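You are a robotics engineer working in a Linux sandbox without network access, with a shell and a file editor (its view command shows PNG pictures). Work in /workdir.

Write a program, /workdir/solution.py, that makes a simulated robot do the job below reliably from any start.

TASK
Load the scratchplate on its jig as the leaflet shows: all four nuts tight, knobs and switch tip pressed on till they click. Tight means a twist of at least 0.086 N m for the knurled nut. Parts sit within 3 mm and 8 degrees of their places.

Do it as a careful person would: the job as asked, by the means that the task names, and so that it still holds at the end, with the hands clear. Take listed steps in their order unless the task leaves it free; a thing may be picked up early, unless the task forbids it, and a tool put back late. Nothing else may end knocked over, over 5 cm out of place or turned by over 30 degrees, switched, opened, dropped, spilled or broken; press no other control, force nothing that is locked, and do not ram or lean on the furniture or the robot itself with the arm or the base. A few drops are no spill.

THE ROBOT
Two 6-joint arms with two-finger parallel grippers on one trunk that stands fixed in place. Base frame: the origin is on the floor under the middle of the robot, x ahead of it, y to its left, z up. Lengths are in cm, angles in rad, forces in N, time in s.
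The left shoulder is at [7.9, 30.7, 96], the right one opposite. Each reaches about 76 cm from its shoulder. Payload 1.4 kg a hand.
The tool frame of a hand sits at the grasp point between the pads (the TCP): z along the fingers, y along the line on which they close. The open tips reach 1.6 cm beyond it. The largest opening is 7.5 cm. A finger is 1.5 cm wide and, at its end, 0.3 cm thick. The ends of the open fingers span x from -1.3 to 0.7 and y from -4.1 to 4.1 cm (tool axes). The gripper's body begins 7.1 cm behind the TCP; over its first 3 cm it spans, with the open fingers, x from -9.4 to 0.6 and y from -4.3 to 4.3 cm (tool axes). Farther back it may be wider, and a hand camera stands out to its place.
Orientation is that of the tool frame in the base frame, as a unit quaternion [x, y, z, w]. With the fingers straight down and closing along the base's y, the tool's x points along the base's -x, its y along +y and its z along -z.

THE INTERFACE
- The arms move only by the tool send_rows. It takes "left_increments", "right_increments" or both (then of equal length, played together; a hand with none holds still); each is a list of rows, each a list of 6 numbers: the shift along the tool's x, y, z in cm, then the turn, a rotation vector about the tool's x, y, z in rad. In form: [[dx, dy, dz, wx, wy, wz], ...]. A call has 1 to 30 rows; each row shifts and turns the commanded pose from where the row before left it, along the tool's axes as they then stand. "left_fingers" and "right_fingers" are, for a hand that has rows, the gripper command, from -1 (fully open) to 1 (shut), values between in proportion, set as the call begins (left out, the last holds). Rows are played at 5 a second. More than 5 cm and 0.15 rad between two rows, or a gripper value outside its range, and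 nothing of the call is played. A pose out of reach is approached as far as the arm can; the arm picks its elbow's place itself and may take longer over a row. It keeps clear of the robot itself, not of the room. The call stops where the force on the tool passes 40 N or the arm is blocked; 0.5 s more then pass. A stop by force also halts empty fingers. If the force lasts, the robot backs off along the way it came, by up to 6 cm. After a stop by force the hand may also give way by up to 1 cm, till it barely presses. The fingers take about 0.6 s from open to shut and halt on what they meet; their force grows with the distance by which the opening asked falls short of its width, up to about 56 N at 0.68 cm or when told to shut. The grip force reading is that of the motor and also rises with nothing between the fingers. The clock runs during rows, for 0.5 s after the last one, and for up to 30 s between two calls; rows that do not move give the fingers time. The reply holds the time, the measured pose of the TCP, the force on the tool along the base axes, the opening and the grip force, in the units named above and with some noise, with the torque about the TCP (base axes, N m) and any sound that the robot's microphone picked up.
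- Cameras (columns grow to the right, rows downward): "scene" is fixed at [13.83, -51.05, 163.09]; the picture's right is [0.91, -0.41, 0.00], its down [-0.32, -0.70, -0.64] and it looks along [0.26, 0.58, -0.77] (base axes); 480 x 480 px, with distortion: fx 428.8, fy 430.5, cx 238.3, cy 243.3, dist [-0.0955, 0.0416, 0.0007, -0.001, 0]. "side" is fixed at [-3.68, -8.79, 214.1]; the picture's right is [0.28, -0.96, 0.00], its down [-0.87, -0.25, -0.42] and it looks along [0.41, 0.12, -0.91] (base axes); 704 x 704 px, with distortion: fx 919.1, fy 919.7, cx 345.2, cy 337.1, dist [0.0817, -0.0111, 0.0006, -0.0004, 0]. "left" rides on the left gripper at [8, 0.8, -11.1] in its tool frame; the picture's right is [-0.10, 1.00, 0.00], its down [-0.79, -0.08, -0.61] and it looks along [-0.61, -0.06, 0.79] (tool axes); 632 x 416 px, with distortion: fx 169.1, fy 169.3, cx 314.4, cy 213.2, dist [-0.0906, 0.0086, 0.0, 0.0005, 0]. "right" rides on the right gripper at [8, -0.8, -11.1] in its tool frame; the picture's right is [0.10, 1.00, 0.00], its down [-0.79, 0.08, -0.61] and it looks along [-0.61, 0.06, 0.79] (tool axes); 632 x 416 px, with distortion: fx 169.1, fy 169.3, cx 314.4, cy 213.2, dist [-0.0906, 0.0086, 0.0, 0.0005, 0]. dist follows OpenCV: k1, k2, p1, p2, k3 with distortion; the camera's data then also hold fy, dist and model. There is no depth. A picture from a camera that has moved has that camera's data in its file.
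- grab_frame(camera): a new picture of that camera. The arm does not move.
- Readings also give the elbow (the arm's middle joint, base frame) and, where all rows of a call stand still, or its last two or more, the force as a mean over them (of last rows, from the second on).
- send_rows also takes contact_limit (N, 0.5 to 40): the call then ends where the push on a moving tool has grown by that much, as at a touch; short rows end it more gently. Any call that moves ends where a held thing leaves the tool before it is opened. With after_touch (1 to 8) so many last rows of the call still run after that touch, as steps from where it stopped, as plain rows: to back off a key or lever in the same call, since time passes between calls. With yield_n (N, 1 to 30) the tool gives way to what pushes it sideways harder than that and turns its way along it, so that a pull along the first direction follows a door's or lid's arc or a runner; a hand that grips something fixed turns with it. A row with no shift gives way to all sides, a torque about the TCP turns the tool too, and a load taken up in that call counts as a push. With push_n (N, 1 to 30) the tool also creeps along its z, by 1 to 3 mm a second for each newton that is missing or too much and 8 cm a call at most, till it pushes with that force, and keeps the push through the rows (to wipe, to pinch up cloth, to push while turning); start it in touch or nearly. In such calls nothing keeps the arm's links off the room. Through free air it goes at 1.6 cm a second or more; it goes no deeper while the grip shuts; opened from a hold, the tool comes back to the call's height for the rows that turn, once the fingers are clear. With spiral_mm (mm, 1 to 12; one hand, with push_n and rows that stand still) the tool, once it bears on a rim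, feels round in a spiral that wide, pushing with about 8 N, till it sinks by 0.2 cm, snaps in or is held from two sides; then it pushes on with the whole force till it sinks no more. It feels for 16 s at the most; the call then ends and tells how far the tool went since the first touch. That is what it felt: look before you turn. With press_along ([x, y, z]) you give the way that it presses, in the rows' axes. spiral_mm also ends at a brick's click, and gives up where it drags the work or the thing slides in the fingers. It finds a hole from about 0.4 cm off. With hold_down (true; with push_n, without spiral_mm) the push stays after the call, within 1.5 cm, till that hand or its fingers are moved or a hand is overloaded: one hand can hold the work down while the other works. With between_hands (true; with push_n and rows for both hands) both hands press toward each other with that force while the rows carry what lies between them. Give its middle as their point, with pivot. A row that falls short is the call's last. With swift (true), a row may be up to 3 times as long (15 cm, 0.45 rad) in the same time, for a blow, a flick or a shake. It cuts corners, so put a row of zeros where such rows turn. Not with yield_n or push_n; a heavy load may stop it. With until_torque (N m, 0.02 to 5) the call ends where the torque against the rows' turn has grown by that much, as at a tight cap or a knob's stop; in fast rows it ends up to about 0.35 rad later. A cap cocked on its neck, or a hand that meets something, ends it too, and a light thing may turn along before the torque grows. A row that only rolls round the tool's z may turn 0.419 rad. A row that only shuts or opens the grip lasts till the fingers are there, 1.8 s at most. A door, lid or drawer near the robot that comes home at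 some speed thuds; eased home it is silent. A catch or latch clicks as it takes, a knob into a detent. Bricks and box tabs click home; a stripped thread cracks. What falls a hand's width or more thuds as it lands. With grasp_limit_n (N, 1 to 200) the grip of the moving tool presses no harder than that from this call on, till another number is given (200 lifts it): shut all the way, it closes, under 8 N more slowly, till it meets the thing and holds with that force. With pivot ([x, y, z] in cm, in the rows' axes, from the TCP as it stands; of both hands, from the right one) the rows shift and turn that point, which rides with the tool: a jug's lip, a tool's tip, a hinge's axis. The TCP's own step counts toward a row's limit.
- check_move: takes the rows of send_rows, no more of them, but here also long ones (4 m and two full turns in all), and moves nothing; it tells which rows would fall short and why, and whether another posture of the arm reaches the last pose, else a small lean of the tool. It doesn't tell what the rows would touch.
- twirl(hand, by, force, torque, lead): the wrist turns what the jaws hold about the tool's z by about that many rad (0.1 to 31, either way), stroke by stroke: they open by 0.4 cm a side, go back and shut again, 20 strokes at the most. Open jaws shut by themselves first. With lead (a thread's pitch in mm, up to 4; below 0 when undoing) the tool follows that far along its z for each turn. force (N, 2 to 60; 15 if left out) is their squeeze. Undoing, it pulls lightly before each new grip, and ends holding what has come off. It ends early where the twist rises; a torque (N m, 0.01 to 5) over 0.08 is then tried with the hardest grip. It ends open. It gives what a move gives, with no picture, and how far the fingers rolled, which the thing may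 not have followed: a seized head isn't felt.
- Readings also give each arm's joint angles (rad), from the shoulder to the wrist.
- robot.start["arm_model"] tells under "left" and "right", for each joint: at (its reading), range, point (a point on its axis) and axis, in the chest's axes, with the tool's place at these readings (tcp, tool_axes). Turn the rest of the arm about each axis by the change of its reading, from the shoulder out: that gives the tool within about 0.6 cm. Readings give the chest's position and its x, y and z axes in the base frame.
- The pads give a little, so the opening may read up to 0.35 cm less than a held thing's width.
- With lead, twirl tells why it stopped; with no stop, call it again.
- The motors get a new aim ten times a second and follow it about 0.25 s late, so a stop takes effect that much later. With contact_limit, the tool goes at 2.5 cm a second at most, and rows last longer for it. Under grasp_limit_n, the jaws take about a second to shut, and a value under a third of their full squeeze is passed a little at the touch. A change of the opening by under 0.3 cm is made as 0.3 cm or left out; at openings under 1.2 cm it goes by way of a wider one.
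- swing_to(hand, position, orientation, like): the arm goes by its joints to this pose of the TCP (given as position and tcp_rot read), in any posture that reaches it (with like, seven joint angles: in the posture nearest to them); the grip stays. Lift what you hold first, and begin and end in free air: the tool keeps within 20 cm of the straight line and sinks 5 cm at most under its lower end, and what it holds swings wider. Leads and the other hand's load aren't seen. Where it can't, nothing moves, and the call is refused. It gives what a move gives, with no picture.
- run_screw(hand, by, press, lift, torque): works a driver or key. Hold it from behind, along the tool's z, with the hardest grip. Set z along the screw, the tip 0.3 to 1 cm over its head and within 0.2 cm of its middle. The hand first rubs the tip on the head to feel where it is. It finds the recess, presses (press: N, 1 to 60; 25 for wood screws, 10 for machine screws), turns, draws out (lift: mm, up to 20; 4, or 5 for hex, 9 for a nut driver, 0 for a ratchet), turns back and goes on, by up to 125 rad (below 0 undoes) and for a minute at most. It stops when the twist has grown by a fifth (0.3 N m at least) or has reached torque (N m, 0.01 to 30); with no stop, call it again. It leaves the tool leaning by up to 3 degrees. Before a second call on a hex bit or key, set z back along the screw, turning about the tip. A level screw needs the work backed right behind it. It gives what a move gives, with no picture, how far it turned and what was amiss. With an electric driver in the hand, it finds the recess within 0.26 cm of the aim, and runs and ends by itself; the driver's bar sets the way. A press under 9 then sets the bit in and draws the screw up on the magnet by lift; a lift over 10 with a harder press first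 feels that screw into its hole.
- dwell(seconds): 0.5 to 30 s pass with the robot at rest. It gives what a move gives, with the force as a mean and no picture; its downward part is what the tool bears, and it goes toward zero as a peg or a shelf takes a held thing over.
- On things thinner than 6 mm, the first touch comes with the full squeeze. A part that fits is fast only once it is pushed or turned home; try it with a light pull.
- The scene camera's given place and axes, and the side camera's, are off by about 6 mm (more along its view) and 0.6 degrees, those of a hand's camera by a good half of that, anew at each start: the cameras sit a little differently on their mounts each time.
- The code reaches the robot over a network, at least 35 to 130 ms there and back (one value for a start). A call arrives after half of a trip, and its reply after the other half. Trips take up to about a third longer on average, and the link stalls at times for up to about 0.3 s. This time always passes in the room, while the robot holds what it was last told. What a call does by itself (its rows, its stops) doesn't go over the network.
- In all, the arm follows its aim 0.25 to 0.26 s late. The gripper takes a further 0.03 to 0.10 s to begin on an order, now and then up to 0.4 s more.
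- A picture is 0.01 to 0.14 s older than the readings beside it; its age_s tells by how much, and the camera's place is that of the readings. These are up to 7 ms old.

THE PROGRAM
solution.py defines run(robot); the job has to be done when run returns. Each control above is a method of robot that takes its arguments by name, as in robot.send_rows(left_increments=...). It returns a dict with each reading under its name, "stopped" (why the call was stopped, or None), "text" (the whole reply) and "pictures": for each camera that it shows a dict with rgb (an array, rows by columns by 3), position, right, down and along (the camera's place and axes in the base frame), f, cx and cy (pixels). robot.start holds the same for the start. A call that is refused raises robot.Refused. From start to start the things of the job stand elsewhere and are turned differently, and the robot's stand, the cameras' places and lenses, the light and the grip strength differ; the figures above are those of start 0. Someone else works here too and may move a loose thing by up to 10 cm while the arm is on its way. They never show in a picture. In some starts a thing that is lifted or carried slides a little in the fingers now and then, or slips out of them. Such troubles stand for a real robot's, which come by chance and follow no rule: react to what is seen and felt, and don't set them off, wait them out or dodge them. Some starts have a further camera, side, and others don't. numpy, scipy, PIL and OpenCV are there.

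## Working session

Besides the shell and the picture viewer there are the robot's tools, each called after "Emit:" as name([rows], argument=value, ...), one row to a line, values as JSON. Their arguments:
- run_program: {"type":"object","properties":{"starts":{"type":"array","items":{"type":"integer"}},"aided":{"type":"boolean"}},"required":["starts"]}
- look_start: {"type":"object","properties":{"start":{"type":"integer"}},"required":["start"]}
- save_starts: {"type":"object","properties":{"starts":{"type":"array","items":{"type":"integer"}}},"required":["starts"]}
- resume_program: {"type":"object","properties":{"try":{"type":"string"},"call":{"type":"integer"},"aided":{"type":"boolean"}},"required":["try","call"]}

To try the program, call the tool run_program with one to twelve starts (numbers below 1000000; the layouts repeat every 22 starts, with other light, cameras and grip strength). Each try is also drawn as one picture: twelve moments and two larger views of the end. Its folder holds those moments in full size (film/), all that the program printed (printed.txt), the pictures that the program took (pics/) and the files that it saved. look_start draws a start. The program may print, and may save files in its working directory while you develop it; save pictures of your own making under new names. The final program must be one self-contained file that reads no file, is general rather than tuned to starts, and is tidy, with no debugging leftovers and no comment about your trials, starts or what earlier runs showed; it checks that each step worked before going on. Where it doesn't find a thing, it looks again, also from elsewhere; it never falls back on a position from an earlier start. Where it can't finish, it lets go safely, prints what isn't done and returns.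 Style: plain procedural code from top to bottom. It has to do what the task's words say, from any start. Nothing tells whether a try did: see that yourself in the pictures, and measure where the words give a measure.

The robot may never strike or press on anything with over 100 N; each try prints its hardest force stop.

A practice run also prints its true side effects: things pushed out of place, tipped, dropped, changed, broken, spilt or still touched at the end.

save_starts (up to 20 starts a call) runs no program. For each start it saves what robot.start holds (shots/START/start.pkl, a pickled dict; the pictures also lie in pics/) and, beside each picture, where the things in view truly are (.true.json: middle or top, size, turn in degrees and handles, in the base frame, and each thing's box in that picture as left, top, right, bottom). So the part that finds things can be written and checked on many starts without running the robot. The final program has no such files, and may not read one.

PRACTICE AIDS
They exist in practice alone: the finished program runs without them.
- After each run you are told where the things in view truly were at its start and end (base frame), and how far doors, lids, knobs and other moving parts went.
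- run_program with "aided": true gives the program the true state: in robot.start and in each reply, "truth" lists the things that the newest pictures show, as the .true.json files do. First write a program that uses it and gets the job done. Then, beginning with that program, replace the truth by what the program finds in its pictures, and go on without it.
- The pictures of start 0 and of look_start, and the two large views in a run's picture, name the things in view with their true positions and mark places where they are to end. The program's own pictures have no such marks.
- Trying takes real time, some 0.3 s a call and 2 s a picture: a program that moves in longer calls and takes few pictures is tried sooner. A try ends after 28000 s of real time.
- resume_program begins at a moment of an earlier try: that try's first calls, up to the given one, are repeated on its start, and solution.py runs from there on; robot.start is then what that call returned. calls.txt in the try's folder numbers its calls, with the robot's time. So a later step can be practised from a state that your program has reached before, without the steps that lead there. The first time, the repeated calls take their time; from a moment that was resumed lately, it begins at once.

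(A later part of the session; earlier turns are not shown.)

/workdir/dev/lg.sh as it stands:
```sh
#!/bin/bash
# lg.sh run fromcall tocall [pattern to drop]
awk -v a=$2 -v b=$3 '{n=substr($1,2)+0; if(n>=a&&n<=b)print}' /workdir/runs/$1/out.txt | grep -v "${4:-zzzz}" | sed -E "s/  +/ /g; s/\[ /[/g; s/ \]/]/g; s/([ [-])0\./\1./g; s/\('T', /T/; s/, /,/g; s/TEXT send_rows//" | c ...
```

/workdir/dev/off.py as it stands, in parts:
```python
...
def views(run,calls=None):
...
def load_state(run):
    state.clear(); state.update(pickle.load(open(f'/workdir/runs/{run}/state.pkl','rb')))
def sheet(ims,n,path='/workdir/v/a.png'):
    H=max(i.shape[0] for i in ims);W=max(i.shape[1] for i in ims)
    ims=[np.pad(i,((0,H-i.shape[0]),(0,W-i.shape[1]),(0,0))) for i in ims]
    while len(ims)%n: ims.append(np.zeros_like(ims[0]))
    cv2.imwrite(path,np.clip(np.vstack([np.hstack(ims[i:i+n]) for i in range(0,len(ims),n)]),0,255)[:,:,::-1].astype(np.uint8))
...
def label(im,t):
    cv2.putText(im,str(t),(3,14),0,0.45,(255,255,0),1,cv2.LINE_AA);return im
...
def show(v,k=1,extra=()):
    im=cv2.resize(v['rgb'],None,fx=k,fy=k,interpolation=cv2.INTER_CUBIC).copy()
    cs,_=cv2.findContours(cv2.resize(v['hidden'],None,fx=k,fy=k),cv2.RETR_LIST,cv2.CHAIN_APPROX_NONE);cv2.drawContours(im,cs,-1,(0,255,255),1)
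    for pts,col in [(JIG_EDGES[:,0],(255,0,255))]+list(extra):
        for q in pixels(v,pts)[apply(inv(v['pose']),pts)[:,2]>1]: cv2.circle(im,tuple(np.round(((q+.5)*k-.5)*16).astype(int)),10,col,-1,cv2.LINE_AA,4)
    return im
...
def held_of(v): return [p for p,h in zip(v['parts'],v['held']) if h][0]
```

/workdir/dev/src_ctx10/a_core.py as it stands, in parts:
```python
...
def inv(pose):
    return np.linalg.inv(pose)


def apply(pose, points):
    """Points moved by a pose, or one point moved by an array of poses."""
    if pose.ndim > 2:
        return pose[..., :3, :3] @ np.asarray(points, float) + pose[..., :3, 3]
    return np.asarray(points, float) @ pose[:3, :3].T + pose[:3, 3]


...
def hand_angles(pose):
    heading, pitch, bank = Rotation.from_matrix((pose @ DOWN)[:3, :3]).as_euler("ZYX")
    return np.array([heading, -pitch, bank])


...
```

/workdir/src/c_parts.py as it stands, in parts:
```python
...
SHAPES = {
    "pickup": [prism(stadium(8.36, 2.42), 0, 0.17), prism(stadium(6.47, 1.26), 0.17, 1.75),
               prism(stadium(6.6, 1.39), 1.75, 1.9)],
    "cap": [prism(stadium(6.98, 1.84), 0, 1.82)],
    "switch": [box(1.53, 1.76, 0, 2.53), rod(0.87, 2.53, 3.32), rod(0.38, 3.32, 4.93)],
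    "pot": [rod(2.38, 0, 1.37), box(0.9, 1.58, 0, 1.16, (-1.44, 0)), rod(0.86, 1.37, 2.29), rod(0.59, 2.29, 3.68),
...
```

Emit:
run_program(starts=[49,67,72,74,76,90,95,97,99,100,102,103], aided=true)

```text
start 49: the program ran to its end; ended at 1683 s after 791 calls; force stops 0; side effects: none; picture: runs/030_start49/film.png
truly, at the start (base frame, cm): single-coil pickup middle [44.3, 34.4, 75.0], turned -160.0 degrees; pickup cap middle [42.6, 19.7, 74.9], turned -69.0 degrees; single-coil pickup middle [38.7, 31.5, 75.0], turned 2.0 degrees; pickup cap middle [43.3, 14.2, 74.9], turned -95.0 degrees; single-coil pickup middle [39.7, 8.7, 75.0], turned 72.0 degrees; pickup cap middle [35.6, 20.8, 74.9], turned -175.0 degrees; toggle switch middle [45.2, 26.1, 76.5], turned 57.0 degrees; potentiometer middle [47.7, -3.0, 75.8], turned 70.0 degrees; potentiometer middle [41.5, -17.2, 75.8], turned 111.0 degrees; output jack middle [60.7, 6.9, 75.5], turned -117.0 degrees; tortoiseshell scratchplate middle [59.8, -8.8, 75.3], turned -90.0 degrees; knurled nut middle [39.1, 3.6, 75.5], turned -90.0 degrees; knurled nut middle [39.1, -0.2, 75.5], turned -90.0 degrees; knurled nut middle [39.1, -4.0, 75.5], turned -90.0 degrees; knurled nut middle [39.1, -7.8, 75.5], turned -90.0 degrees; dome knob middle [47.5, 3.4, 74.9], turned 46.0 degrees
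truly, at the end (base frame, cm): single-coil pickup middle [62.2, 19.4, 77.2], turned 90.0 degrees; pickup cap middle [62.2, 19.4, 77.4], turned -90.0 degrees; pickup cap middle [62.2, 25.0, 77.4], turned -90.0 degrees; single-coil pickup middle [62.2, 30.6, 77.2], turned 91.0 degrees; pickup cap middle [62.1, 30.6, 77.4], turned -90.0 degrees; toggle switch middle [54.9, 27.8, 77.5], turned 89.0 degrees; potentiometer middle [54.5, 18.2, 77.9], turned -92.0 degrees; potentiometer middle [54.6, 23.0, 77.9], turned -92.0 degrees; output jack middle [56.1, 13.5, 76.9], turned -93.0 degrees; tortoiseshell scratchplate middle [59.8, 23.2, 77.7], turned -90.0 degrees; knurled nut middle [54.9, 27.8, 78.1], turned -68.0 degrees; knurled nut middle [54.9, 23.0, 78.1], turned -131.0 degrees; knurled nut middle [56.1, 13.5, 78.1], turned -103.0 degrees; knurled nut middle [54.9, 18.2, 78.1], turned -175.0 degrees; dome knob middle [54.9, 23.0, 79.4], turned 46.0 degrees; dome knob middle [54.9, 18.2, 79.4], turned 110.0 degrees
The scratchplate is loaded.

start 67: the program ran to its end; ended at 2306 s after 1041 calls; force stops 0; side effects: none; picture: runs/030_start67/film.png
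truly, at the start (base frame, cm): single-coil pickup middle [48.8, 32.6, 75.0], turned -69.0 degrees; pickup cap middle [43.8, 20.3, 74.9], turned -93.0 degrees; single-coil pickup middle [64.0, 40.6, 75.0], turned -89.0 degrees; pickup cap middle [56.0, 6.5, 74.9], turned 99.0 degrees; single-coil pickup middle [47.8, 14.8, 75.0], turned -94.0 degrees; pickup cap middle [46.0, 9.3, 74.9], turned -88.0 degrees; toggle switch middle [53.8, -9.5, 76.5], turned 54.0 degrees; potentiometer middle [51.9, -18.9, 75.8], turned 113.0 degrees; potentiometer middle [51.9, -3.4, 75.8], turned 4.0 degrees; output jack middle [40.4, -1.8, 75.5], turned -152.0 degrees; tortoiseshell scratchplate middle [64.8, -8.7, 75.3], turned -90.0 degrees; knurled nut middle [44.1, 3.6, 75.5], turned -90.0 degrees; knurled nut middle [44.1, -0.2, 75.5], turned -90.0 degrees; knurled nut middle [44.1, -4.0, 75.5], turned -90.0 degrees; knurled nut middle [44.1, -7.8, 75.5], turned -90.0 degrees; dome knob middle [53.5, 1.7, 74.9], turned -177.0 degrees
truly, at the end (base frame, cm): single-coil pickup middle [67.2, 30.6, 77.2], turned -90.0 degrees; pickup cap middle [67.2, 19.5, 77.4], turned -89.0 degrees; single-coil pickup middle [67.2, 19.4, 77.2], turned -90.0 degrees; pickup cap middle [67.1, 30.7, 77.4], turned 91.0 degrees; single-coil pickup middle [67.2, 25.0, 77.2], turned -90.0 degrees; pickup cap middle [67.2, 25.1, 77.4], turned -90.0 degrees; toggle switch middle [59.9, 27.8, 77.5], turned 88.0 degrees; potentiometer middle [59.5, 18.2, 77.9], turned -92.0 degrees; potentiometer middle [59.6, 23.0, 77.9], turned -93.0 degrees; output jack middle [61.1, 13.5, 76.9], turned -92.0 degrees; tortoiseshell scratchplate middle [64.7, 23.3, 77.7], turned -90.0 degrees; knurled nut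 middle [59.9, 27.8, 78.1], turned -85.0 degrees; knurled nut middle [59.9, 23.0, 78.1], turned -128.0 degrees; knurled nut middle [59.9, 18.2, 78.1], turned -103.0 degrees; knurled nut middle [61.1, 13.5, 78.1], turned -174.0 degrees; dome knob middle [59.9, 18.2, 79.4], turned -177.0 degrees
The scratchplate is loaded.

start 72: the program ran to its end; ended at 1266 s after 607 calls; force stops 0; side effects: none; picture: runs/030_start72/film.png
truly, at the start (base frame, cm): single-coil pickup middle [43.5, 37.0, 75.0], turned -13.0 degrees; pickup cap middle [49.6, 17.9, 74.9], turned 82.0 degrees; single-coil pickup middle [47.0, 28.4, 75.0], turned -93.0 degrees; pickup cap middle [70.3, 7.6, 74.9], turned 68.0 degrees; single-coil pickup middle [47.9, 22.8, 75.0], turned 94.0 degrees; pickup cap middle [43.3, 10.9, 74.9], turned 127.0 degrees; toggle switch middle [49.7, 34.6, 76.5], turned 90.0 degrees; potentiometer middle [55.2, 7.2, 75.8], turned -30.0 degrees; potentiometer middle [49.1, 1.5, 75.8], turned -13.0 degrees; output jack middle [43.5, -20.7, 75.5], turned -116.0 degrees; tortoiseshell scratchplate middle [64.0, -8.9, 75.3], turned -90.0 degrees; knurled nut middle [44.1, 3.6, 75.5], turned -90.0 degrees; knurled nut middle [44.1, -0.2, 75.5], turned -90.0 degrees; knurled nut middle [44.1, -4.0, 75.5], turned -90.0 degrees; knurled nut middle [44.1, -7.8, 75.5], turned -90.0 degrees; dome knob middle [51.5, -13.0, 74.9], turned -144.0 degrees
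truly, at the end (base frame, cm): single-coil pickup middle [67.2, 30.5, 77.2], turned -90.0 degrees; pickup cap middle [67.2, 24.9, 77.4], turned 89.0 degrees; single-coil pickup middle [67.2, 25.0, 77.2], turned -91.0 degrees; pickup cap middle [67.1, 19.3, 77.4], turned 90.0 degrees; single-coil pickup middle [67.2, 19.3, 77.2], turned 90.0 degrees; pickup cap middle [67.2, 30.5, 77.4], turned 89.0 degrees; toggle switch middle [60.0, 27.7, 77.9], turned 89.0 degrees; potentiometer middle [59.6, 23.0, 78.4], turned -102.0 degrees; potentiometer middle [59.5, 18.2, 77.9], turned -90.0 degrees; output jack middle [61.1, 13.5, 76.9], turned -90.0 degrees; tortoiseshell scratchplate middle [64.7, 23.1, 78.0], turned -90.0 degrees; knurled nut middle [60.0, 27.7, 78.5], turned -77.0 degrees; knurled nut middle [60.0, 22.9, 78.5], turned -117.0 degrees; knurled nut middle [44.1, -4.0, 75.5], turned -90.0 degrees; knurled nut middle [44.1, -7.8, 75.5], turned -90.0 degrees; dome knob middle [51.5, -13.0, 74.9], turned -144.0 degrees
Stopped because a nut does not get tight. Not done: nut, nut, nut, tip, knob, knob.

start 74: the program ran to its end; ended at 1356 s after 628 calls; force stops 0; side effects: none; picture: runs/030_start74/film.png
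truly, at the start (base frame, cm): single-coil pickup middle [38.3, 41.4, 75.0], turned -11.0 degrees; pickup cap middle [25.5, 22.7, 74.9], turned -11.0 degrees; single-coil pickup middle [29.1, 43.4, 75.0], turned 88.0 degrees; pickup cap middle [33.0, 19.4, 74.9], turned -106.0 degrees; single-coil pickup middle [37.3, 27.9, 75.0], turned -3.0 degrees; pickup cap middle [35.0, 14.7, 74.9], turned -83.0 degrees; toggle switch middle [30.6, 25.3, 76.5], turned -31.0 degrees; potentiometer middle [23.8, 32.1, 75.8], turned 3.0 degrees; potentiometer middle [37.8, 8.5, 75.8], turned -67.0 degrees; output jack middle [35.9, 3.5, 75.5], turned 72.0 degrees; tortoiseshell scratchplate middle [52.1, -2.6, 75.3], turned -97.0 degrees; knurled nut middle [29.1, 8.6, 75.5], turned -90.0 degrees; knurled nut middle [29.1, 4.8, 75.5], turned -90.0 degrees; knurled nut middle [29.1, 1.0, 75.5], turned -90.0 degrees; knurled nut middle [29.1, -2.8, 75.5], turned -90.0 degrees; dome knob middle [24.7, -4.7, 74.9], turned -170.0 degrees
truly, at the end (base frame, cm): single-coil pickup middle [52.2, 30.0, 77.2], turned -89.0 degrees; pickup cap middle [52.2, 24.5, 77.4], turned -90.0 degrees; pickup cap middle [52.2, 30.0, 77.4], turned -89.0 degrees; single-coil pickup middle [52.2, 35.6, 77.2], turned -90.0 degrees; pickup cap middle [52.1, 35.6, 77.4], turned -89.0 degrees; toggle switch middle [44.9, 32.8, 77.5], turned -90.0 degrees; potentiometer middle [44.6, 23.2, 77.9], turned -92.0 degrees; potentiometer middle [44.6, 28.0, 77.9], turned -93.0 degrees; output jack middle [46.1, 18.5, 76.9], turned 87.0 degrees; tortoiseshell scratchplate middle [49.8, 28.3, 77.7], turned -90.0 degrees; knurled nut middle [44.9, 32.8, 78.1], turned -151.0 degrees; knurled nut middle [44.9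, 27.9, 78.1], turned 165.0 degrees; knurled nut middle [46.1, 18.5, 78.1], turned -38.0 degrees; knurled nut middle [44.9, 23.1, 78.1], turned 34.0 degrees; dome knob middle [44.9, 23.1, 79.4], turned -48.0 degrees; dome knob middle [44.9, 27.9, 79.4], turned -3.0 degrees
The scratchplate is loaded.

start 76: the program ran to its end; ended at 2184 s after 914 calls; force stops 0; side effects: none; picture: runs/030_start76/film.png
truly, at the start (base frame, cm): single-coil pickup middle [36.1, 40.2, 75.0], turned -90.0 degrees; pickup cap middle [35.7, 34.2, 74.9], turned -128.0 degrees; single-coil pickup middle [37.6, 16.8, 75.0], turned -94.0 degrees; pickup cap middle [42.0, 45.1, 74.9], turned 109.0 degrees; single-coil pickup middle [37.1, 25.8, 75.0], turned -113.0 degrees; pickup cap middle [36.5, -13.9, 74.9], turned 180.0 degrees; toggle switch middle [47.8, 12.3, 76.5], turned -2.0 degrees; potentiometer middle [41.3, 10.8, 75.8], turned -159.0 degrees; potentiometer middle [57.4, 12.2, 75.8], turned 50.0 degrees; output jack middle [37.7, 0.9, 75.5], turned 163.0 degrees; tortoiseshell scratchplate middle [54.8, -3.8, 75.3], turned -90.0 degrees; knurled nut middle [34.1, 8.6, 75.5], turned -90.0 degrees; knurled nut middle [34.1, 4.8, 75.5], turned -90.0 degrees; knurled nut middle [34.1, 1.0, 75.5], turned -90.0 degrees; knurled nut middle [34.1, -2.8, 75.5], turned -90.0 degrees; dome knob middle [30.2, -10.8, 74.9], turned 84.0 degrees
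truly, at the end (base frame, cm): single-coil pickup middle [57.2, 35.6, 77.2], turned -89.0 degrees; pickup cap middle [57.1, 35.6, 77.4], turned -89.0 degrees; single-coil pickup middle [57.2, 30.0, 77.2], turned -90.0 degrees; pickup cap middle [57.2, 24.4, 77.4], turned 90.0 degrees; pickup cap middle [57.2, 30.0, 77.4], turned -89.0 degrees; toggle switch middle [49.9, 32.8, 77.5], turned -92.0 degrees; potentiometer middle [49.6, 28.0, 77.9], turned -93.0 degrees; potentiometer middle [49.5, 23.2, 77.9], turned -93.0 degrees; output jack middle [51.1, 18.5, 76.9], turned 88.0 degrees; tortoiseshell scratchplate middle [54.8, 28.2, 77.7], turned -90.0 degrees; knurled nut middle [49.9, 27.9, 78.1], turned 157.0 degrees; knurled nut middle [51.1, 18.5, 78.1], turned -89.0 degrees; knurled nut middle [49.9, 23.1, 78.1], turned -166.0 degrees; knurled nut middle [49.9, 32.8, 78.1], turned -144.0 degrees; dome knob middle [49.9, 23.1, 79.4], turned 85.0 degrees; dome knob middle [49.9, 27.9, 79.4], turned 70.0 degrees
The scratchplate is loaded.

start 90: the program ran to its end; ended at 1954 s after 908 calls; force stops 0; side effects: none; picture: runs/030_start90/film.png
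truly, at the start (base frame, cm): single-coil pickup middle [51.4, 35.7, 75.0], turned -145.0 degrees; pickup cap middle [44.7, 20.2, 74.9], turned -161.0 degrees; single-coil pickup middle [45.8, 28.2, 75.0], turned -84.0 degrees; pickup cap middle [45.3, 13.1, 74.9], turned -85.0 degrees; single-coil pickup middle [42.4, 38.1, 75.0], turned -134.0 degrees; pickup cap middle [51.6, 6.9, 74.9], turned -98.0 degrees; toggle switch middle [49.7, -5.9, 76.5], turned -130.0 degrees; potentiometer middle [54.1, 13.4, 75.8], turned 34.0 degrees; potentiometer middle [45.8, -20.0, 75.8], turned 76.0 degrees; output jack middle [48.2, -11.6, 75.5], turned 0.0 degrees; tortoiseshell scratchplate middle [65.8, -4.9, 75.3], turned -87.0 degrees; knurled nut middle [44.1, 3.6, 75.5], turned -90.0 degrees; knurled nut middle [44.1, -0.2, 75.5], turned -90.0 degrees; knurled nut middle [44.1, -4.0, 75.5], turned -90.0 degrees; knurled nut middle [44.1, -7.8, 75.5], turned -90.0 degrees; dome knob middle [54.0, -14.8, 74.9], turned 105.0 degrees
truly, at the end (base frame, cm): single-coil pickup middle [67.2, 25.0, 77.2], turned -89.0 degrees; pickup cap middle [67.2, 19.4, 77.4], turned -90.0 degrees; single-coil pickup middle [67.2, 30.6, 77.2], turned -89.0 degrees; pickup cap middle [67.2, 25.0, 77.4], turned -90.0 degrees; single-coil pickup middle [67.2, 19.4, 77.2], turned -90.0 degrees; pickup cap middle [67.2, 30.5, 77.4], turned -89.0 degrees; toggle switch middle [59.9, 27.8, 77.5], turned -93.0 degrees; potentiometer middle [59.6, 18.2, 77.9], turned -93.0 degrees; potentiometer middle [59.6, 23.0, 77.9], turned -92.0 degrees; output jack middle [61.1, 13.5, 76.9], turned 87.0 degrees; tortoiseshell scratchplate middle [64.7, 23.2, 77.7], turned -90.0 degrees; knurled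 nut middle [59.9, 27.8, 78.1], turned -96.0 degrees; knurled nut middle [59.9, 18.1, 78.1], turned -87.0 degrees; knurled nut middle [59.9, 23.0, 78.1], turned -102.0 degrees; knurled nut middle [61.1, 13.5, 78.1], turned -116.0 degrees; dome knob middle [59.9, 18.1, 79.4], turned 106.0 degrees
The scratchplate is loaded.

start 95: the program ran to its end; ended at 1655 s after 795 calls; force stops 0; side effects: none; picture: runs/030_start95/film.png
truly, at the start (base frame, cm): single-coil pickup middle [37.6, 43.2, 75.0], turned 11.0 degrees; pickup cap middle [37.6, 14.8, 74.9], turned -173.0 degrees; single-coil pickup middle [47.2, 39.3, 75.0], turned -7.0 degrees; pickup cap middle [51.7, 11.2, 74.9], turned -87.0 degrees; single-coil pickup middle [42.9, 29.7, 75.0], turned -86.0 degrees; pickup cap middle [45.2, 21.6, 74.9], turned 39.0 degrees; toggle switch middle [45.1, 9.2, 76.5], turned 63.0 degrees; potentiometer middle [47.3, -4.0, 75.8], turned -13.0 degrees; potentiometer middle [35.3, 1.4, 75.8], turned -77.0 degrees; output jack middle [46.8, -13.6, 75.5], turned -75.0 degrees; tortoiseshell scratchplate middle [59.8, -3.8, 75.3], turned -90.0 degrees; knurled nut middle [39.1, 8.6, 75.5], turned -90.0 degrees; knurled nut middle [39.1, 4.8, 75.5], turned -90.0 degrees; knurled nut middle [39.1, 1.0, 75.5], turned -90.0 degrees; knurled nut middle [39.1, -2.8, 75.5], turned -90.0 degrees; dome knob middle [40.3, -16.0, 74.9], turned -98.0 degrees
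truly, at the end (base frame, cm): single-coil pickup middle [62.2, 24.4, 77.2], turned -90.0 degrees; pickup cap middle [62.2, 30.0, 77.4], turned -90.0 degrees; single-coil pickup middle [62.2, 35.6, 77.2], turned -90.0 degrees; pickup cap middle [62.2, 35.6, 77.4], turned -90.0 degrees; single-coil pickup middle [62.2, 30.0, 77.2], turned -90.0 degrees; pickup cap middle [62.2, 24.4, 77.4], turned 90.0 degrees; toggle switch middle [54.9, 32.8, 77.5], turned 87.0 degrees; potentiometer middle [54.5, 23.2, 77.9], turned -93.0 degrees; potentiometer middle [54.6, 28.0, 77.9], turned -93.0 degrees; output jack middle [56.1, 18.5, 76.9], turned -93.0 degrees; tortoiseshell scratchplate middle [59.8, 28.3, 77.7], turned -90.0 degrees; knurled nut middle [56.1, 18.5, 78.1], turned -93.0 degrees; knurled nut middle [54.9, 27.9, 78.1], turned -65.0 degrees; knurled nut middle [54.9, 32.8, 78.1], turned -110.0 degrees; knurled nut middle [54.9, 23.1, 78.1], turned -94.0 degrees; dome knob middle [54.9, 23.1, 79.4], turned -99.0 degrees
The scratchplate is loaded.

start 97: the program ran to its end; ended at 682 s after 332 calls; force stops 0; side effects: none; picture: runs/030_start97/film.png
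truly, at the start (base frame, cm): single-coil pickup middle [43.8, 43.7, 75.0], turned -165.0 degrees; pickup cap middle [57.3, 43.2, 74.9], turned 115.0 degrees; single-coil pickup middle [40.4, 10.1, 75.0], turned 2.0 degrees; pickup cap middle [45.1, 21.5, 74.9], turned -68.0 degrees; single-coil pickup middle [51.4, 28.2, 75.0], turned -89.0 degrees; pickup cap middle [49.1, 15.9, 74.9], turned -76.0 degrees; toggle switch middle [51.5, 36.0, 76.5], turned 19.0 degrees; potentiometer middle [53.3, 23.0, 75.8], turned -61.0 degrees; potentiometer middle [66.4, 12.4, 75.8], turned 77.0 degrees; output jack middle [47.7, -15.8, 75.5], turned -3.0 degrees; tortoiseshell scratchplate middle [64.8, -3.8, 75.3], turned -90.0 degrees; knurled nut middle [44.1, 8.6, 75.5], turned -90.0 degrees; knurled nut middle [44.1, 4.8, 75.5], turned -90.0 degrees; knurled nut middle [44.1, 1.0, 75.5], turned -90.0 degrees; knurled nut middle [44.1, -2.8, 75.5], turned -90.0 degrees; dome knob middle [50.0, 8.8, 74.9], turned 61.0 degrees
truly, at the end (base frame, cm): single-coil pickup middle [67.2, 24.3, 77.2], turned 90.0 degrees; pickup cap middle [67.3, 24.3, 77.4], turned 90.0 degrees; single-coil pickup middle [67.2, 35.6, 77.2], turned 90.0 degrees; pickup cap middle [67.2, 30.0, 77.4], turned -90.0 degrees; single-coil pickup middle [67.2, 30.0, 77.2], turned -90.0 degrees; pickup cap middle [67.2, 35.6, 77.4], turned -90.0 degrees; toggle switch middle [51.5, 36.0, 76.5], turned 19.0 degrees; potentiometer middle [59.6, 28.0, 77.9], turned -92.0 degrees; potentiometer middle [62.6, 12.4, 75.5], turned 122.0 degrees; output jack middle [47.7, -15.8, 75.5], turned -3.0 degrees; tortoiseshell scratchplate middle [64.8, -3.8, 75.3], turned -90.0 degrees; knurled nut middle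 [44.1, 8.6, 75.5], turned -90.0 degrees; knurled nut middle [44.1, 4.8, 75.5], turned -90.0 degrees; knurled nut middle [44.1, 1.0, 75.5], turned -90.0 degrees; knurled nut middle [44.1, -2.8, 75.5], turned -90.0 degrees; dome knob middle [50.0, 8.8, 74.9], turned 61.0 degrees
Stopped because no way was found to take the pot. Not done: pot, jack, switch, plate, nut, nut, nut, nut, tip, knob, knob.

start 99: the program ran to its end; ended at 1361 s after 657 calls; force stops 0; side effects: none; picture: runs/030_start99/film.png
truly, at the start (base frame, cm): single-coil pickup middle [48.4, 36.8, 75.0], turned -59.0 degrees; pickup cap middle [48.1, 7.0, 74.9], turned 1.0 degrees; single-coil pickup middle [49.1, 29.7, 75.0], turned -89.0 degrees; pickup cap middle [50.1, 15.9, 74.9], turned 87.0 degrees; single-coil pickup middle [48.8, 24.5, 75.0], turned -92.0 degrees; pickup cap middle [54.7, -12.1, 74.9], turned 58.0 degrees; toggle switch middle [39.9, 23.7, 76.5], turned 29.0 degrees; potentiometer middle [41.8, 17.2, 75.8], turned -13.0 degrees; potentiometer middle [51.6, -19.0, 75.8], turned 143.0 degrees; output jack middle [53.5, 4.3, 75.5], turned 115.0 degrees; tortoiseshell scratchplate middle [69.2, -8.7, 75.3], turned -89.0 degrees; knurled nut middle [44.1, 3.6, 75.5], turned -90.0 degrees; knurled nut middle [44.1, -0.2, 75.5], turned -90.0 degrees; knurled nut middle [44.1, -4.0, 75.5], turned -90.0 degrees; knurled nut middle [44.1, -7.8, 75.5], turned -90.0 degrees; dome knob middle [42.8, -17.0, 74.9], turned -9.0 degrees
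truly, at the end (base frame, cm): single-coil pickup middle [67.2, 19.3, 77.2], turned -90.0 degrees; pickup cap middle [67.2, 24.9, 77.4], turned 89.0 degrees; single-coil pickup middle [67.2, 30.5, 77.2], turned -90.0 degrees; pickup cap middle [67.3, 30.5, 77.4], turned 89.0 degrees; single-coil pickup middle [67.2, 24.9, 77.2], turned -90.0 degrees; pickup cap middle [67.1, 19.3, 77.4], turned 89.0 degrees; toggle switch middle [60.0, 27.8, 78.0], turned 89.0 degrees; potentiometer middle [59.6, 23.3, 78.5], turned -135.0 degrees; potentiometer middle [59.5, 18.2, 77.9], turned -90.0 degrees; output jack middle [61.1, 13.5, 76.9], turned 90.0 degrees; tortoiseshell scratchplate middle [64.8, 23.3, 78.0], turned -91.0 degrees; knurled nut middle [60.0, 27.8, 78.5], turned -102.0 degrees; knurled nut middle [59.8, 23.0, 78.6], turned 175.0 degrees; knurled nut middle [44.1, -4.0, 75.5], turned -90.0 degrees; knurled nut middle [44.1, -7.8, 75.5], turned -90.0 degrees; dome knob middle [42.8, -17.0, 74.9], turned -9.0 degrees
Stopped because a nut does not get tight. Not done: nut, nut, nut, tip, knob, knob.

start 100: the program ran to its end; ended at 1490 s after 687 calls; force stops 0; side effects: none; picture: runs/030_start100/film.png
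truly, at the start (base frame, cm): single-coil pickup middle [47.1, 41.6, 75.0], turned -130.0 degrees; pickup cap middle [46.4, 26.3, 74.9], turned 111.0 degrees; single-coil pickup middle [46.2, 33.4, 75.0], turned -92.0 degrees; pickup cap middle [44.2, 19.5, 74.9], turned -66.0 degrees; single-coil pickup middle [53.6, 2.9, 75.0], turned 7.0 degrees; pickup cap middle [48.8, 11.2, 74.9], turned 177.0 degrees; toggle switch middle [53.8, -13.8, 76.5], turned -9.0 degrees; potentiometer middle [53.6, 27.1, 75.8], turned -162.0 degrees; potentiometer middle [49.0, -5.3, 75.8], turned 177.0 degrees; output jack middle [41.5, 12.8, 75.5], turned -76.0 degrees; tortoiseshell scratchplate middle [66.3, -2.5, 75.3], turned -94.0 degrees; knurled nut middle [44.1, 8.6, 75.5], turned -90.0 degrees; knurled nut middle [44.1, 4.8, 75.5], turned -90.0 degrees; knurled nut middle [44.1, 1.0, 75.5], turned -90.0 degrees; knurled nut middle [44.1, -2.8, 75.5], turned -90.0 degrees; dome knob middle [53.9, -6.7, 74.9], turned 101.0 degrees
truly, at the end (base frame, cm): single-coil pickup middle [67.2, 24.4, 77.2], turned -90.0 degrees; pickup cap middle [67.1, 24.4, 77.4], turned 90.0 degrees; single-coil pickup middle [67.2, 30.0, 77.2], turned -90.0 degrees; pickup cap middle [67.1, 35.6, 77.4], turned -90.0 degrees; single-coil pickup middle [67.2, 35.6, 77.2], turned 91.0 degrees; pickup cap middle [67.1, 30.0, 77.4], turned -90.0 degrees; toggle switch middle [59.9, 32.8, 77.5], turned 89.0 degrees; potentiometer middle [59.6, 23.2, 77.9], turned -93.0 degrees; potentiometer middle [59.6, 28.0, 77.9], turned -93.0 degrees; output jack middle [61.1, 18.5, 76.9], turned -93.0 degrees; tortoiseshell scratchplate middle [64.7, 28.3, 77.7], turned -90.0 degrees; knurled nut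 middle [59.9, 32.8, 78.1], turned -71.0 degrees; knurled nut middle [59.9, 28.0, 78.1], turned -94.0 degrees; knurled nut middle [59.9, 23.2, 78.1], turned -61.0 degrees; knurled nut middle [61.1, 18.5, 78.1], turned -98.0 degrees; dome knob middle [59.9, 28.0, 79.4], turned 101.0 degrees
The scratchplate is loaded.

start 102: the program ran to its end; ended at 1974 s after 888 calls; force stops 0; side effects: none; picture: runs/030_start102/film.png
truly, at the start (base frame, cm): single-coil pickup middle [39.5, 39.1, 75.0], turned 118.0 degrees; pickup cap middle [37.3, 20.7, 74.9], turned -101.0 degrees; single-coil pickup middle [30.4, 39.3, 75.0], turned 176.0 degrees; pickup cap middle [38.7, 13.4, 74.9], turned -96.0 degrees; single-coil pickup middle [38.5, 28.6, 75.0], turned -79.0 degrees; pickup cap middle [40.9, 7.2, 74.9], turned -70.0 degrees; toggle switch middle [44.6, -6.6, 76.5], turned -110.0 degrees; potentiometer middle [38.8, -0.9, 75.8], turned 82.0 degrees; potentiometer middle [38.5, -6.0, 75.8], turned -122.0 degrees; output jack middle [44.0, -11.6, 75.5], turned 98.0 degrees; tortoiseshell scratchplate middle [56.5, -7.6, 75.3], turned -92.0 degrees; knurled nut middle [34.1, 3.6, 75.5], turned -90.0 degrees; knurled nut middle [34.1, -0.2, 75.5], turned -90.0 degrees; knurled nut middle [34.1, -4.0, 75.5], turned -90.0 degrees; knurled nut middle [34.1, -7.8, 75.5], turned -90.0 degrees; dome knob middle [38.7, -16.0, 74.9], turned -75.0 degrees
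truly, at the end (base frame, cm): single-coil pickup middle [57.2, 19.3, 77.2], turned 90.0 degrees; pickup cap middle [57.2, 25.0, 77.4], turned -90.0 degrees; single-coil pickup middle [57.2, 25.0, 77.2], turned 89.0 degrees; pickup cap middle [57.2, 30.5, 77.4], turned -90.0 degrees; single-coil pickup middle [57.2, 30.6, 77.2], turned -90.0 degrees; pickup cap middle [57.2, 19.3, 77.4], turned -90.0 degrees; toggle switch middle [49.9, 27.8, 77.5], turned -91.0 degrees; potentiometer middle [49.6, 18.2, 77.9], turned -93.0 degrees; potentiometer middle [49.6, 23.0, 77.9], turned -93.0 degrees; output jack middle [51.1, 13.5, 76.9], turned 87.0 degrees; tortoiseshell scratchplate middle [54.8, 23.2, 77.7], turned -90.0 degrees; knurled nut middle [51.1, 13.5, 78.1], turned -155.0 degrees; knurled nut middle [49.9, 18.1, 78.1], turned -83.0 degrees; knurled nut middle [49.9, 27.8, 78.1], turned -67.0 degrees; knurled nut middle [49.9, 22.9, 78.1], turned -96.0 degrees; dome knob middle [49.9, 22.9, 79.4], turned -75.0 degrees
The scratchplate is loaded.

start 103: the program ran to its end; ended at 1634 s after 781 calls; force stops 0; side effects: none; picture: runs/030_start103/film.png
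truly, at the start (base frame, cm): single-coil pickup middle [41.5, 36.4, 75.0], turned 108.0 degrees; pickup cap middle [38.3, 18.5, 74.9], turned 90.0 degrees; single-coil pickup middle [41.7, 28.6, 75.0], turned -84.0 degrees; pickup cap middle [41.2, 13.4, 74.9], turned -90.0 degrees; single-coil pickup middle [42.3, 23.8, 75.0], turned -90.0 degrees; pickup cap middle [55.6, 7.2, 74.9], turned -65.0 degrees; toggle switch middle [46.3, -12.8, 76.5], turned -130.0 degrees; potentiometer middle [43.3, 8.7, 75.8], turned 27.0 degrees; potentiometer middle [47.5, 2.4, 75.8], turned 167.0 degrees; output jack middle [47.9, -8.6, 75.5], turned -172.0 degrees; tortoiseshell scratchplate middle [59.8, -8.8, 75.3], turned -90.0 degrees; knurled nut middle [39.1, 3.6, 75.5], turned -90.0 degrees; knurled nut middle [39.1, -0.2, 75.5], turned -90.0 degrees; knurled nut middle [39.1, -4.0, 75.5], turned -90.0 degrees; knurled nut middle [39.1, -7.8, 75.5], turned -90.0 degrees; dome knob middle [47.7, 7.4, 74.9], turned -165.0 degrees
truly, at the end (base frame, cm): single-coil pickup middle [62.2, 19.4, 77.2], turned 89.0 degrees; pickup cap middle [62.2, 24.9, 77.4], turned 90.0 degrees; single-coil pickup middle [62.2, 25.0, 77.2], turned -91.0 degrees; pickup cap middle [62.2, 30.5, 77.4], turned -90.0 degrees; single-coil pickup middle [62.2, 30.5, 77.2], turned -90.0 degrees; pickup cap middle [62.2, 19.3, 77.4], turned -90.0 degrees; toggle switch middle [54.9, 27.8, 77.5], turned -91.0 degrees; potentiometer middle [54.6, 18.2, 77.9], turned -92.0 degrees; potentiometer middle [54.6, 22.9, 77.9], turned -91.0 degrees; output jack middle [56.1, 13.5, 76.9], turned -92.0 degrees; tortoiseshell scratchplate middle [59.8, 23.2, 77.7], turned -90.0 degrees; knurled nut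 middle [54.9, 18.1, 78.1], turned -164.0 degrees; knurled nut middle [54.9, 27.8, 78.1], turned -85.0 degrees; knurled nut middle [56.1, 13.5, 78.1], turned -96.0 degrees; knurled nut middle [54.9, 22.9, 78.1], turned -92.0 degrees; dome knob middle [47.7, 7.4, 74.9], turned -165.0 degrees
Stopped because the tip could not be put in its place. Not done: tip, knob, knob.
```

```bash
cd /workdir; grep -n "CK" runs/030_start72/out.txt | cut -c1-40 | tail -6 | tr '\n' ' '; echo; grep -n "CK" runs/030_start99/out.txt | cut -c1-40 | tail -6| tr '\n' ' '; echo; a=$(grep "CK switch" runs/030_start72/out.txt | sed 's/\[//;s/ .*//'); W=210 dev/lg.sh 030_start72 $a 450 "align\|  peck\|back" | tail -n +12 | head -60
```

```text
129:[241 460s] CK pot [ 0.025 -0.044  0. 142:[265 504s] CK pot [ 0.075 -0.046  0. 155:[289 547s] CK jack [ 0.119 -0.046  0 167:[309 585s] CK switch [-0.011 -0.037  206:[363 696s] CK plate [ 0.11  -0.011   224:[425 866s] CK nut [0. 0. 0. 0. 0. 0. 
92:[176 322s] CK pot [ 0.083 -0.041  0.0 113:[224 409s] CK pot [ 0.046 -0.073  0. 125:[243 442s] CK jack [ 0.01  -0.062  0 138:[263 474s] CK switch [ 0.096 -0.067  209:[382 740s] CK plate [ 0.092 -0.091   229:[448 913s] CK nut [0. 0. 0. 0. 0. 0. 
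[329 623s] plate .923 [.203 .107 5.143] [5.085 5.101 5.116 5.269] [-.003 -.115 .01] (79,147) T[-.5,.2],-90.0,11,[4.6,8.0])
[332 627s] plate .935 [.296 -.087 4.879] [4.838 4.843 4.847 4.989] [-.001 -.115 .005] (85,147) T[-.5,.2],-91.0,11,[4.3,7.8])
[334 631s] plate .939 [.384 -.236 4.401] [4.312 4.346 4.38 4.568] [-.007 -.129 .] (61,144) T[-.5,.2],-91.0,12,[3.7,7.5])
[336 635s] plate .93 [.351 -.119 4.543] [4.437 4.481 4.525 4.729] [-.01 -.134 -.003] (55,144) T[-.7,.3],-91.0,12,[3.8,7.8])
[338 640s] plate .938 [.352 .039 4.662] [4.552 4.598 4.644 4.855] [-.01 -.138 .001] (63,144) T[-.7,.3],-91.0,13,[3.9,8.0])
[340 644s] plate .935 [.355 -.036 4.808] [4.675 4.735 4.795 5.025] [-.012 -.143 .002] (62,145) T[-.8,.3],-91.0,13,[3.9,8.1])
[342 648s] plate .943 [.378 -.197 4.868] [4.762 4.803 4.844 5.062] [-.009 -.149 -.012] (68,144) T[-.8,.3],-91.0,14,[4.0,8.3])
[344 652s] plate .928 [.495 -.011 4.874] [4.744 4.801 4.858 5.093] [-.012 -.15 -.003] (60,145) T[-.8,.3],-90.0,14,[4.0,8.4])
[346 656s] plate .937 [.425 -.092 5.017] [4.87 4.937 5.005 5.256] [-.014 -.155 -.005] (68,144) T[-.8,.3],-90.0,14,[4.1,8.6])
[348 661s] plate .92 [.45 -.111 5.038] [4.927 4.971 5.014 5.238] [-.01 -.152 -.013] (64,145) T[-.8,.4],-90.0,14,[4.2,8.6])
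[350 665s] plate .936 [.55 -.261 4.923] [4.801 4.851 4.901 5.141] [-.011 -.159 -.013] (63,145) T[-.8,.4],-90.0,14,[4.0,8.6])
[352 670s] plate .939 [.693 -.258 5.199] [5.016 5.107 5.199 5.476] [-.02 -.157 -.014] (69,144) T[-.7,.5],-90.0,14,[4.1,8.9])
[354 674s] plate .941 [.803 -.111 5.358] [5.108 5.243 5.379 5.703] [-.028 -.161 -.001] (75,142) T[-.8,.7],-90.0,16,[4.1,9.7])
[356 678s] plate .879 [1.259 -.633 4.619] [4.425 4.536 4.647 4.869] [-.024 -.095 -.019] (78,142) T[-.8,.7],-90.0,19,[3.9,10.1])
[358 685s] plate .328 [.344 -.291 7.041] [6.78 6.896 7.012 7.474] [-.028 -.294 -.024] (18,142) T[-1.5,.8],-90.0,38,[2.7,14.1])
[363 696s] laid .596 [-.052 -.041 .119 -.006 .002 -.005] [.1 .128 .156 .181 .07 .103 .136] T[.0,.2],-90.0,0,[3.6,3.8])
[363 696s] CK plate [.11 -.011 .157 -.002 .001 -.007]
[363 696s] plan nut left True -.2
[365 705s] pick nut left [. .4 -.]
[366 705s] fit .495 .767 [-.111 -.146 -. -. . .] (50,58)
[368 710s] lag [-.024 -.053 .002 .001 -.004 -.001] width 1.48 1.52 27.2 T[-20.7,-19.4],-90.0,0,[1.3,1.8])
[369 710s] held .568 [.013 -.009 .022 .001 -.002 .001] (54,60)
[373 719s] slid? .6047706 .6287011 .04 1.119 1.119 [. -. -.] [-4.852 4.723 7.161] T[-5.1,4.7],-23.0,0,[7.1,7.5])
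[378 729s] down [.119 .02 -.002 -.004 -.002 .001] (34,45) T[-4.9,4.8],-23.0,0,[4.3,4.8])
[382 738s] arc [. .3 .] 1.068 -1.132
[384 744s] nut at 4.45 .41 (60,63) T[-4.9,4.8],-160.0,0,[4.3,4.7])
[419 847s]  stopped in row 16 (left hand): the torque grew by the amount asked; the commanded pose is now the measured one
[419 854s] tighten 1.371 True 1.41 -.07 [. . .]
[421 858s]  stopped in row 11 (left hand): the torque grew by the amount asked; the commanded pose is now the measured one
[421 862s] tighten .526 True 1.41 -.19 [. . .]
[425 866s] nut at 3.8 .537 (95,95) T[-4.9,4.8],-78.0,0,[3.8,4.3])
[425 866s] CK nut [. . . . . .]
[425 866s] plan nut left True -.2
[428 878s] pick nut left [. .4 -.]
[429 878s] fit .448 .756 [-.191 -.005 -. . . -.] (67,73)
[431 883s] lag [-.123 .047 -.06 -.004 .002 -.001] width 1.48 1.52 31.7 T[-20.7,-23.3],-90.0,2,[1.3,1.8])
[432 883s] held .579 [.058 -.029 .051 -.005 .004 .001] (79,90)
[435 890s] slid? .82598585 .82598585 .0 1.358 1.358 [. . -.] [-4.881 .017 7.146] T[-5.0,.1],-28.0,2,[7.1,7.6])
[447 908s] down [-.062 .032 .045 -.006 -.002 -.003] (84,87) T[-5.0,.0],-28.0,1,[4.3,4.8])
```

```bash
cd /workdir && W=170 dev/lg.sh 030_start72 448 560 "align\|  peck\|back" | head -30; W=170 dev/lg.sh 030_start99 263 382 "align\|  peck\|back" | head -60
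```

```text
[451 918s] arc [. .3 .] .88 -1.12
[453 924s] nut at 4.45 .502 (88,98) T[-4.9,.0],-165.0,0,[4.3,4.7])
[491 1030s] tighten 1.6 False 1.43 .06 [.003 -.308 -.153]
[496 1038s] nut at 4.5 .444 (89,94) T[-4.8,.0],66.0,3,[4.3,4.9])
[496 1038s] arc [. .35 .] .98 -1.32
[500 1044s] nut at 4.5 .405 (83,89) T[-4.8,.0],66.0,3,[4.3,4.9])
[510 1068s]  stopped in row 7 (left hand): the held thing left the tool; the commanded pose is now the measured one
[512 1073s]  stopped in row 4 (left hand): the held thing left the tool; the commanded pose is now the measured one
[518 1086s] nut at 4.3 .426 (82,92) T[-4.8,-.1],-27.0,2,[4.2,4.8])
[518 1086s] arc [. .35 .] .98 -1.32
[522 1092s] nut at 4.25 .4 (84,92) T[-4.8,-.1],-27.0,2,[4.2,4.8])
[534 1122s]  stopped in row 5 (left hand): the held thing left the tool; the commanded pose is now the measured one
[536 1126s]  stopped in row 5 (left hand): the held thing left the tool; the commanded pose is now the measured one
[538 1130s]  stopped in row 5 (left hand): the held thing left the tool; the commanded pose is now the measured one
[542 1137s] nut at 4.3 .459 (81,90) T[-4.8,-.1],-77.0,2,[4.2,4.8])
[542 1137s] arc [. .35 .] .98 -1.32
[545 1141s] nut at 4.35 .424 (87,92) T[-4.8,-.1],-77.0,2,[4.2,4.8])
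[551 1153s]  stopped in row 4 (left hand): the held thing left the tool; the commanded pose is now the measured one
[553 1157s]  stopped in row 5 (left hand): the held thing left the tool; the commanded pose is now the measured one
[555 1162s]  stopped in row 3 (left hand): the held thing left the tool; the commanded pose is now the measured one
[557 1165s]  stopped in row 5 (left hand): the held thing left the tool; the commanded pose is now the measured one
[559 1169s]  stopped in row 5 (left hand): the held thing left the tool; the commanded pose is now the measured one
[263 474s] seated T[-4.9,4.8],89.0,0,[1.0,6.0])
[263 474s] CK switch [.096 -.067 .104 -.004 -.001 .007]
[263 474s] plan plate right False -2.627
[266 484s] pick plate right [.012 .9 -.]
[267 484s] fit .618 .333 [-.058 -.115 . . -. -.001] (56,69)
[269 488s] lag [-.013 .023 -.016 .005 -. .] width 3.5 3.68 60.3 T[4.4,-31.5],-89.0,0,[1.2,1.5])
[270 488s] held .691 [.056 -.015 -.186 .002 -.005 .001] (56,69)
[273 494s] plate slid? .722 [-.02 .022 .003 -.001 -. -.002] T[-2.3,-30.4],-107.0,0,[1.5,1.9])
[277 502s] plan plate left True -1.432
[280 512s] pick plate left [-.3 .95 -.]
[281 512s] fit .658 .369 [.474 .024 . -. -. -.01] (45,60)
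[283 516s] lag [-.133 .018 -.174 .005 .004 .] width 3.5 3.68 60.0 T[-2.2,-30.5],-107.0,0,[1.2,1.5])
[284 516s] held .665 [.271 -.001 -.203 -.002 .003 -.001] (0,59)
[287 524s] plate .622 [-.058 .042 6.781] [6.776 6.757 6.739 6.852] [.004 -.11 -.006] (154,173) T[.0,.2],-90.0,6,[6.3,8.3])
[290 528s] plate .649 [.076 .001 6.242] [6.225 6.214 6.203 6.326] [.002 -.111 .001] (148,169) T[.1,.2],-90.0,6,[5.8,7.8])
[292 531s] plate .629 [.014 -.082 5.237] [5.216 5.208 5.201 5.324] [.002 -.109 .] (100,149) T[.0,.1],-90.0,6,[4.7,6.8])
[294 533s] plate .617 [.006 .06 4.703] [4.657 4.665 4.674 4.817] [-.002 -.112 -.003] (60,117) T[.0,.2],-90.0,6,[4.2,6.2])
[296 537s] plate .948 [1.284 .044 4.252] [4.216 4.242 4.268 4.284] [-.005 .008 .002] (57,99) T[.1,.1],-90.0,5,[4.2,5.9])
[298 543s] plate .951 [.508 -.149 5.049] [5. 5. 5. 5.195] [. -.164 .005] (54,147) T[-.8,.3],-89.0,14,[4.2,8.4])
[300 548s] plate .947 [.564 -.119 4.902] [4.854 4.857 4.859 5.04] [-. -.15 .002] (57,147) T[-.8,.2],-90.0,13,[4.2,8.1])
[302 552s] plate .943 [.58 -.075 5.011] [4.921 4.95 4.979 5.193] [-.006 -.156 -.] (58,145) T[-.8,.3],-90.0,13,[4.1,8.3])
[304 556s] plate .939 [.628 -.131 5.057] [4.969 4.997 5.024 5.24] [-.006 -.158 -.002] (64,147) T[-.8,.3],-90.0,14,[4.2,8.4])
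[306 560s] plate .953 [.686 -.075 5.145] [5.033 5.076 5.119 5.351] [-.009 -.159 .] (61,146) T[-.9,.3],-90.0,14,[4.2,8.5])
[308 564s] plate .946 [.736 .009 5.193] [5.081 5.124 5.167 5.399] [-.009 -.159 .] (62,146) T[-.9,.3],-90.0,14,[4.3,8.5])
[310 568s] plate .947 [.736 -.133 5.308] [5.206 5.242 5.277 5.509] [-.008 -.164 -.003] (60,146) T[-.9,.3],-90.0,14,[4.4,8.7])
[312 572s] plate .948 [.784 .093 5.297] [5.176 5.224 5.271 5.517] [-.01 -.166 .006] (56,146) T[-.9,.3],-90.0,14,[4.3,8.8])
[314 576s] plate .904 [.877 .18 5.283] [5.17 5.212 5.254 5.497] [-.008 -.169 .007] (68,147) T[-.9,.2],-91.0,14,[4.4,8.8])
[316 580s] plate .926 [.872 -.083 5.279] [5.194 5.218 5.242 5.462] [-.005 -.165 .002] (65,148) T[-1.0,.2],-91.0,15,[4.4,8.8])
[318 584s] plate .891 [.216 -.119 4.615] [4.547 4.57 4.593 4.751] [-.005 -.113 -.004] (78,149) T[-1.0,.2],-91.0,18,[4.0,9.3])
[320 591s] plate .858 [.185 -.058 4.464] [4.402 4.419 4.437 4.598] [-.004 -.121 -.006] (70,149) T[-1.0,.2],-91.0,20,[3.8,9.7])
[322 595s] plate .853 [.312 -.146 4.621] [4.537 4.565 4.593 4.787] [-.006 -.139 -.007] (61,146) T[-1.0,.2],-91.0,21,[3.9,10.0])
[324 599s] plate .862 [.392 -.063 4.811] [4.711 4.749 4.788 4.998] [-.009 -.145 -.008] (67,147) T[-1.1,.2],-91.0,22,[4.0,10.3])
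[326 603s] plate .853 [.337 -.285 4.825] [4.712 4.758 4.804 5.026] [-.009 -.148 .003] (62,145) T[-1.1,.3],-90.0,22,[4.0,10.4])
[328 607s] plate .852 [.41 -.329 4.784] [4.677 4.72 4.763 4.978] [-.01 -.144 -.008] (67,148) T[-1.1,.3],-91.0,22,[3.9,10.3])
[330 611s] plate .829 [.54 -.402 5.112] [4.969 5.034 5.1 5.346] [-.015 -.152 -.022] (77,145) T[-1.1,.4],-91.0,22,[4.1,10.8])
[332 615s] plate .923 [.939 .391 5.373] [5.265 5.301 5.337 5.589] [-.008 -.182 -.003] (64,148) T[-1.3,.9],-90.0,19,[4.5,10.2])
[334 621s] plate .949 [.661 .168 5.214] [5.141 5.158 5.175 5.384] [-.003 -.161 .009] (50,151) T[-1.7,1.0],-90.0,17,[4.5,9.6])
[336 625s] plate .966 [.461 -.492 5.249] [5.197 5.198 5.198 5.403] [. -.171 .005] (52,152) T[-1.8,.9],-90.0,17,[4.5,9.5])
[338 630s] plate .982 [.562 -.126 6.389] [6.275 6.302 6.328 6.65] [-.009 -.249 -.023] (52,150) T[-1.8,1.1],-91.0,13,[4.9,8.9])
[344 642s] laid .304 [. . .5 . . .] [.5 .5 .5 .5 .5 .5 .5] T[-1.5,1.1],-91.0,8,[4.1,7.1])
[349 658s] knead [-2.4 2.] .25 .989 [-1.474 .053 -.87]
[354 665s] laid .74 [-1.051 .272 1.911 .021 .144 .002] [2.699 2.598 2.497 2.227 1.713 1.595 1.478] T[-1.0,.5],-90.0,8,[3.9,7.1])
[359 682s] knead [-4.3 -4.8] .4 -.523 [.334 -.069 .495]
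[363 692s] laid .644 [-.138 .345 .948 .001 .022 .082] [1.062 1.052 1.043 1.007 .908 .897 .886] T[-.1,.6],-85.0,1,[4.2,4.9])
[366 705s] knead [-4.5 .] .55 -.16 [.067 -.06 .157]
[369 708s] laid .634 [-.065 .153 .961 -.004 .003 .046] [.956 .977 .997 1.014 .92 .945 .969] T[.0,.4],-87.0,1,[4.2,4.8])
[372 719s] knead [-2.4 2.] .25 -.113 [.034 -.08 .113]
[375 722s] laid .664 [.078 .042 .946 -.006 -. .019] [.917 .944 .971 .997 .905 .936 .967] T[.2,.3],-89.0,1,[4.2,4.8])
[378 733s] knead [-4.5 .] .4 -.351 [.2 -.044 .34]
[382 740s] laid .59 [-.163 -.014 .167 -.001 -.011 .003] [.109 .112 .115 .132 .19 .194 .198] T[.0,.2],-90.0,0,[3.6,3.8])
[382 740s] CK plate [.092 -.091 .109 -.002 -. .004]
[382 740s] plan nut left True -.28
```

```bash
cd /workdir && cat > dev/w27.py <<'EOF'
exec(open('dev/off.py').read())
ims=[]
for run,calls in (('030_start99',(290,294,296,298)),('030_start72',(323,325,327,329))):
    load_state(run)
    V=[v for v in views(run) if calls[0]<=v['call']<=calls[-1]]
    for v in V[-3:]:
        p=held_of(v);print(run,v['call'],apply(inv(p['pose']),v['pose'][:3,3]),hand_angles(v['tool']))
        ims.append(label(show(v,1,[(apply(p['pose'],SHAPES['plate'][:,0]),(0,255,0))]) if v is V[-1] else v['rgb'].copy(),v['call']))
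sheet(ims,3)
EOF
python3 dev/w27.py; W=170 dev/lg.sh 030_start72 309 330 "align\|  peck\|back"
```

```text
030_start99 294 [-14.19    5.778   1.299] [ 0.005  1.064 -0.004]
030_start99 296 [-14.242   5.681   1.306] [ 0.01   1.072 -0.007]
030_start99 298 [-15.431   5.598   0.158] [-0.     1.233  0.007]
030_start72 324 [-14.104   5.724   0.165] [ 0.004  1.143 -0.007]
030_start72 327 [-14.14    5.791   0.163] [-0.005  1.148 -0.007]
030_start72 329 [-14.189   5.813   0.165] [-0.004  1.15  -0.006]
[309 585s] seated T[-4.9,4.8],89.0,0,[1.0,6.0])
[309 585s] CK switch [-.011 -.037 .014 -.003 .001 -.008]
[309 585s] plan plate left True -1.316
[311 592s] pick plate left [.001 .95 -.]
[312 592s] fit .683 .275 [.079 -.036 . . -. -.004] (49,71)
[314 596s] lag [-. .076 -.123 -. . -.] width 3.51 3.68 54.1 T[-.8,-31.9],-90.0,0,[1.2,1.4])
[315 596s] held .515 [.109 -.006 -.035 -.009 . -.003] (17,68)
[318 605s] plate .92 [-.079 -.123 6.509] [6.479 6.495 6.51 6.554] [-.003 -.023 -.007] (150,167) T[-.3,.1],-90.0,6,[6.3,8.3])
[321 611s] plate .903 [.135 .209 6.435] [6.39 6.398 6.406 6.548] [-.001 -.112 .003] (128,153) T[-.3,.4],-90.0,11,[5.9,9.3])
[324 615s] plate .924 [.092 -.001 6.194] [6.147 6.157 6.168 6.306] [-.002 -.107 .007] (124,152) T[-.4,.2],-90.0,11,[5.6,9.0])
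[327 619s] plate .925 [.056 .019 6.219] [6.164 6.178 6.193 6.341] [-.003 -.113 .004] (124,153) T[-.5,.2],-90.0,11,[5.6,9.1])
[329 623s] plate .923 [.203 .107 5.143] [5.085 5.101 5.116 5.269] [-.003 -.115 .01] (79,147) T[-.5,.2],-90.0,11,[4.6,8.0])
```

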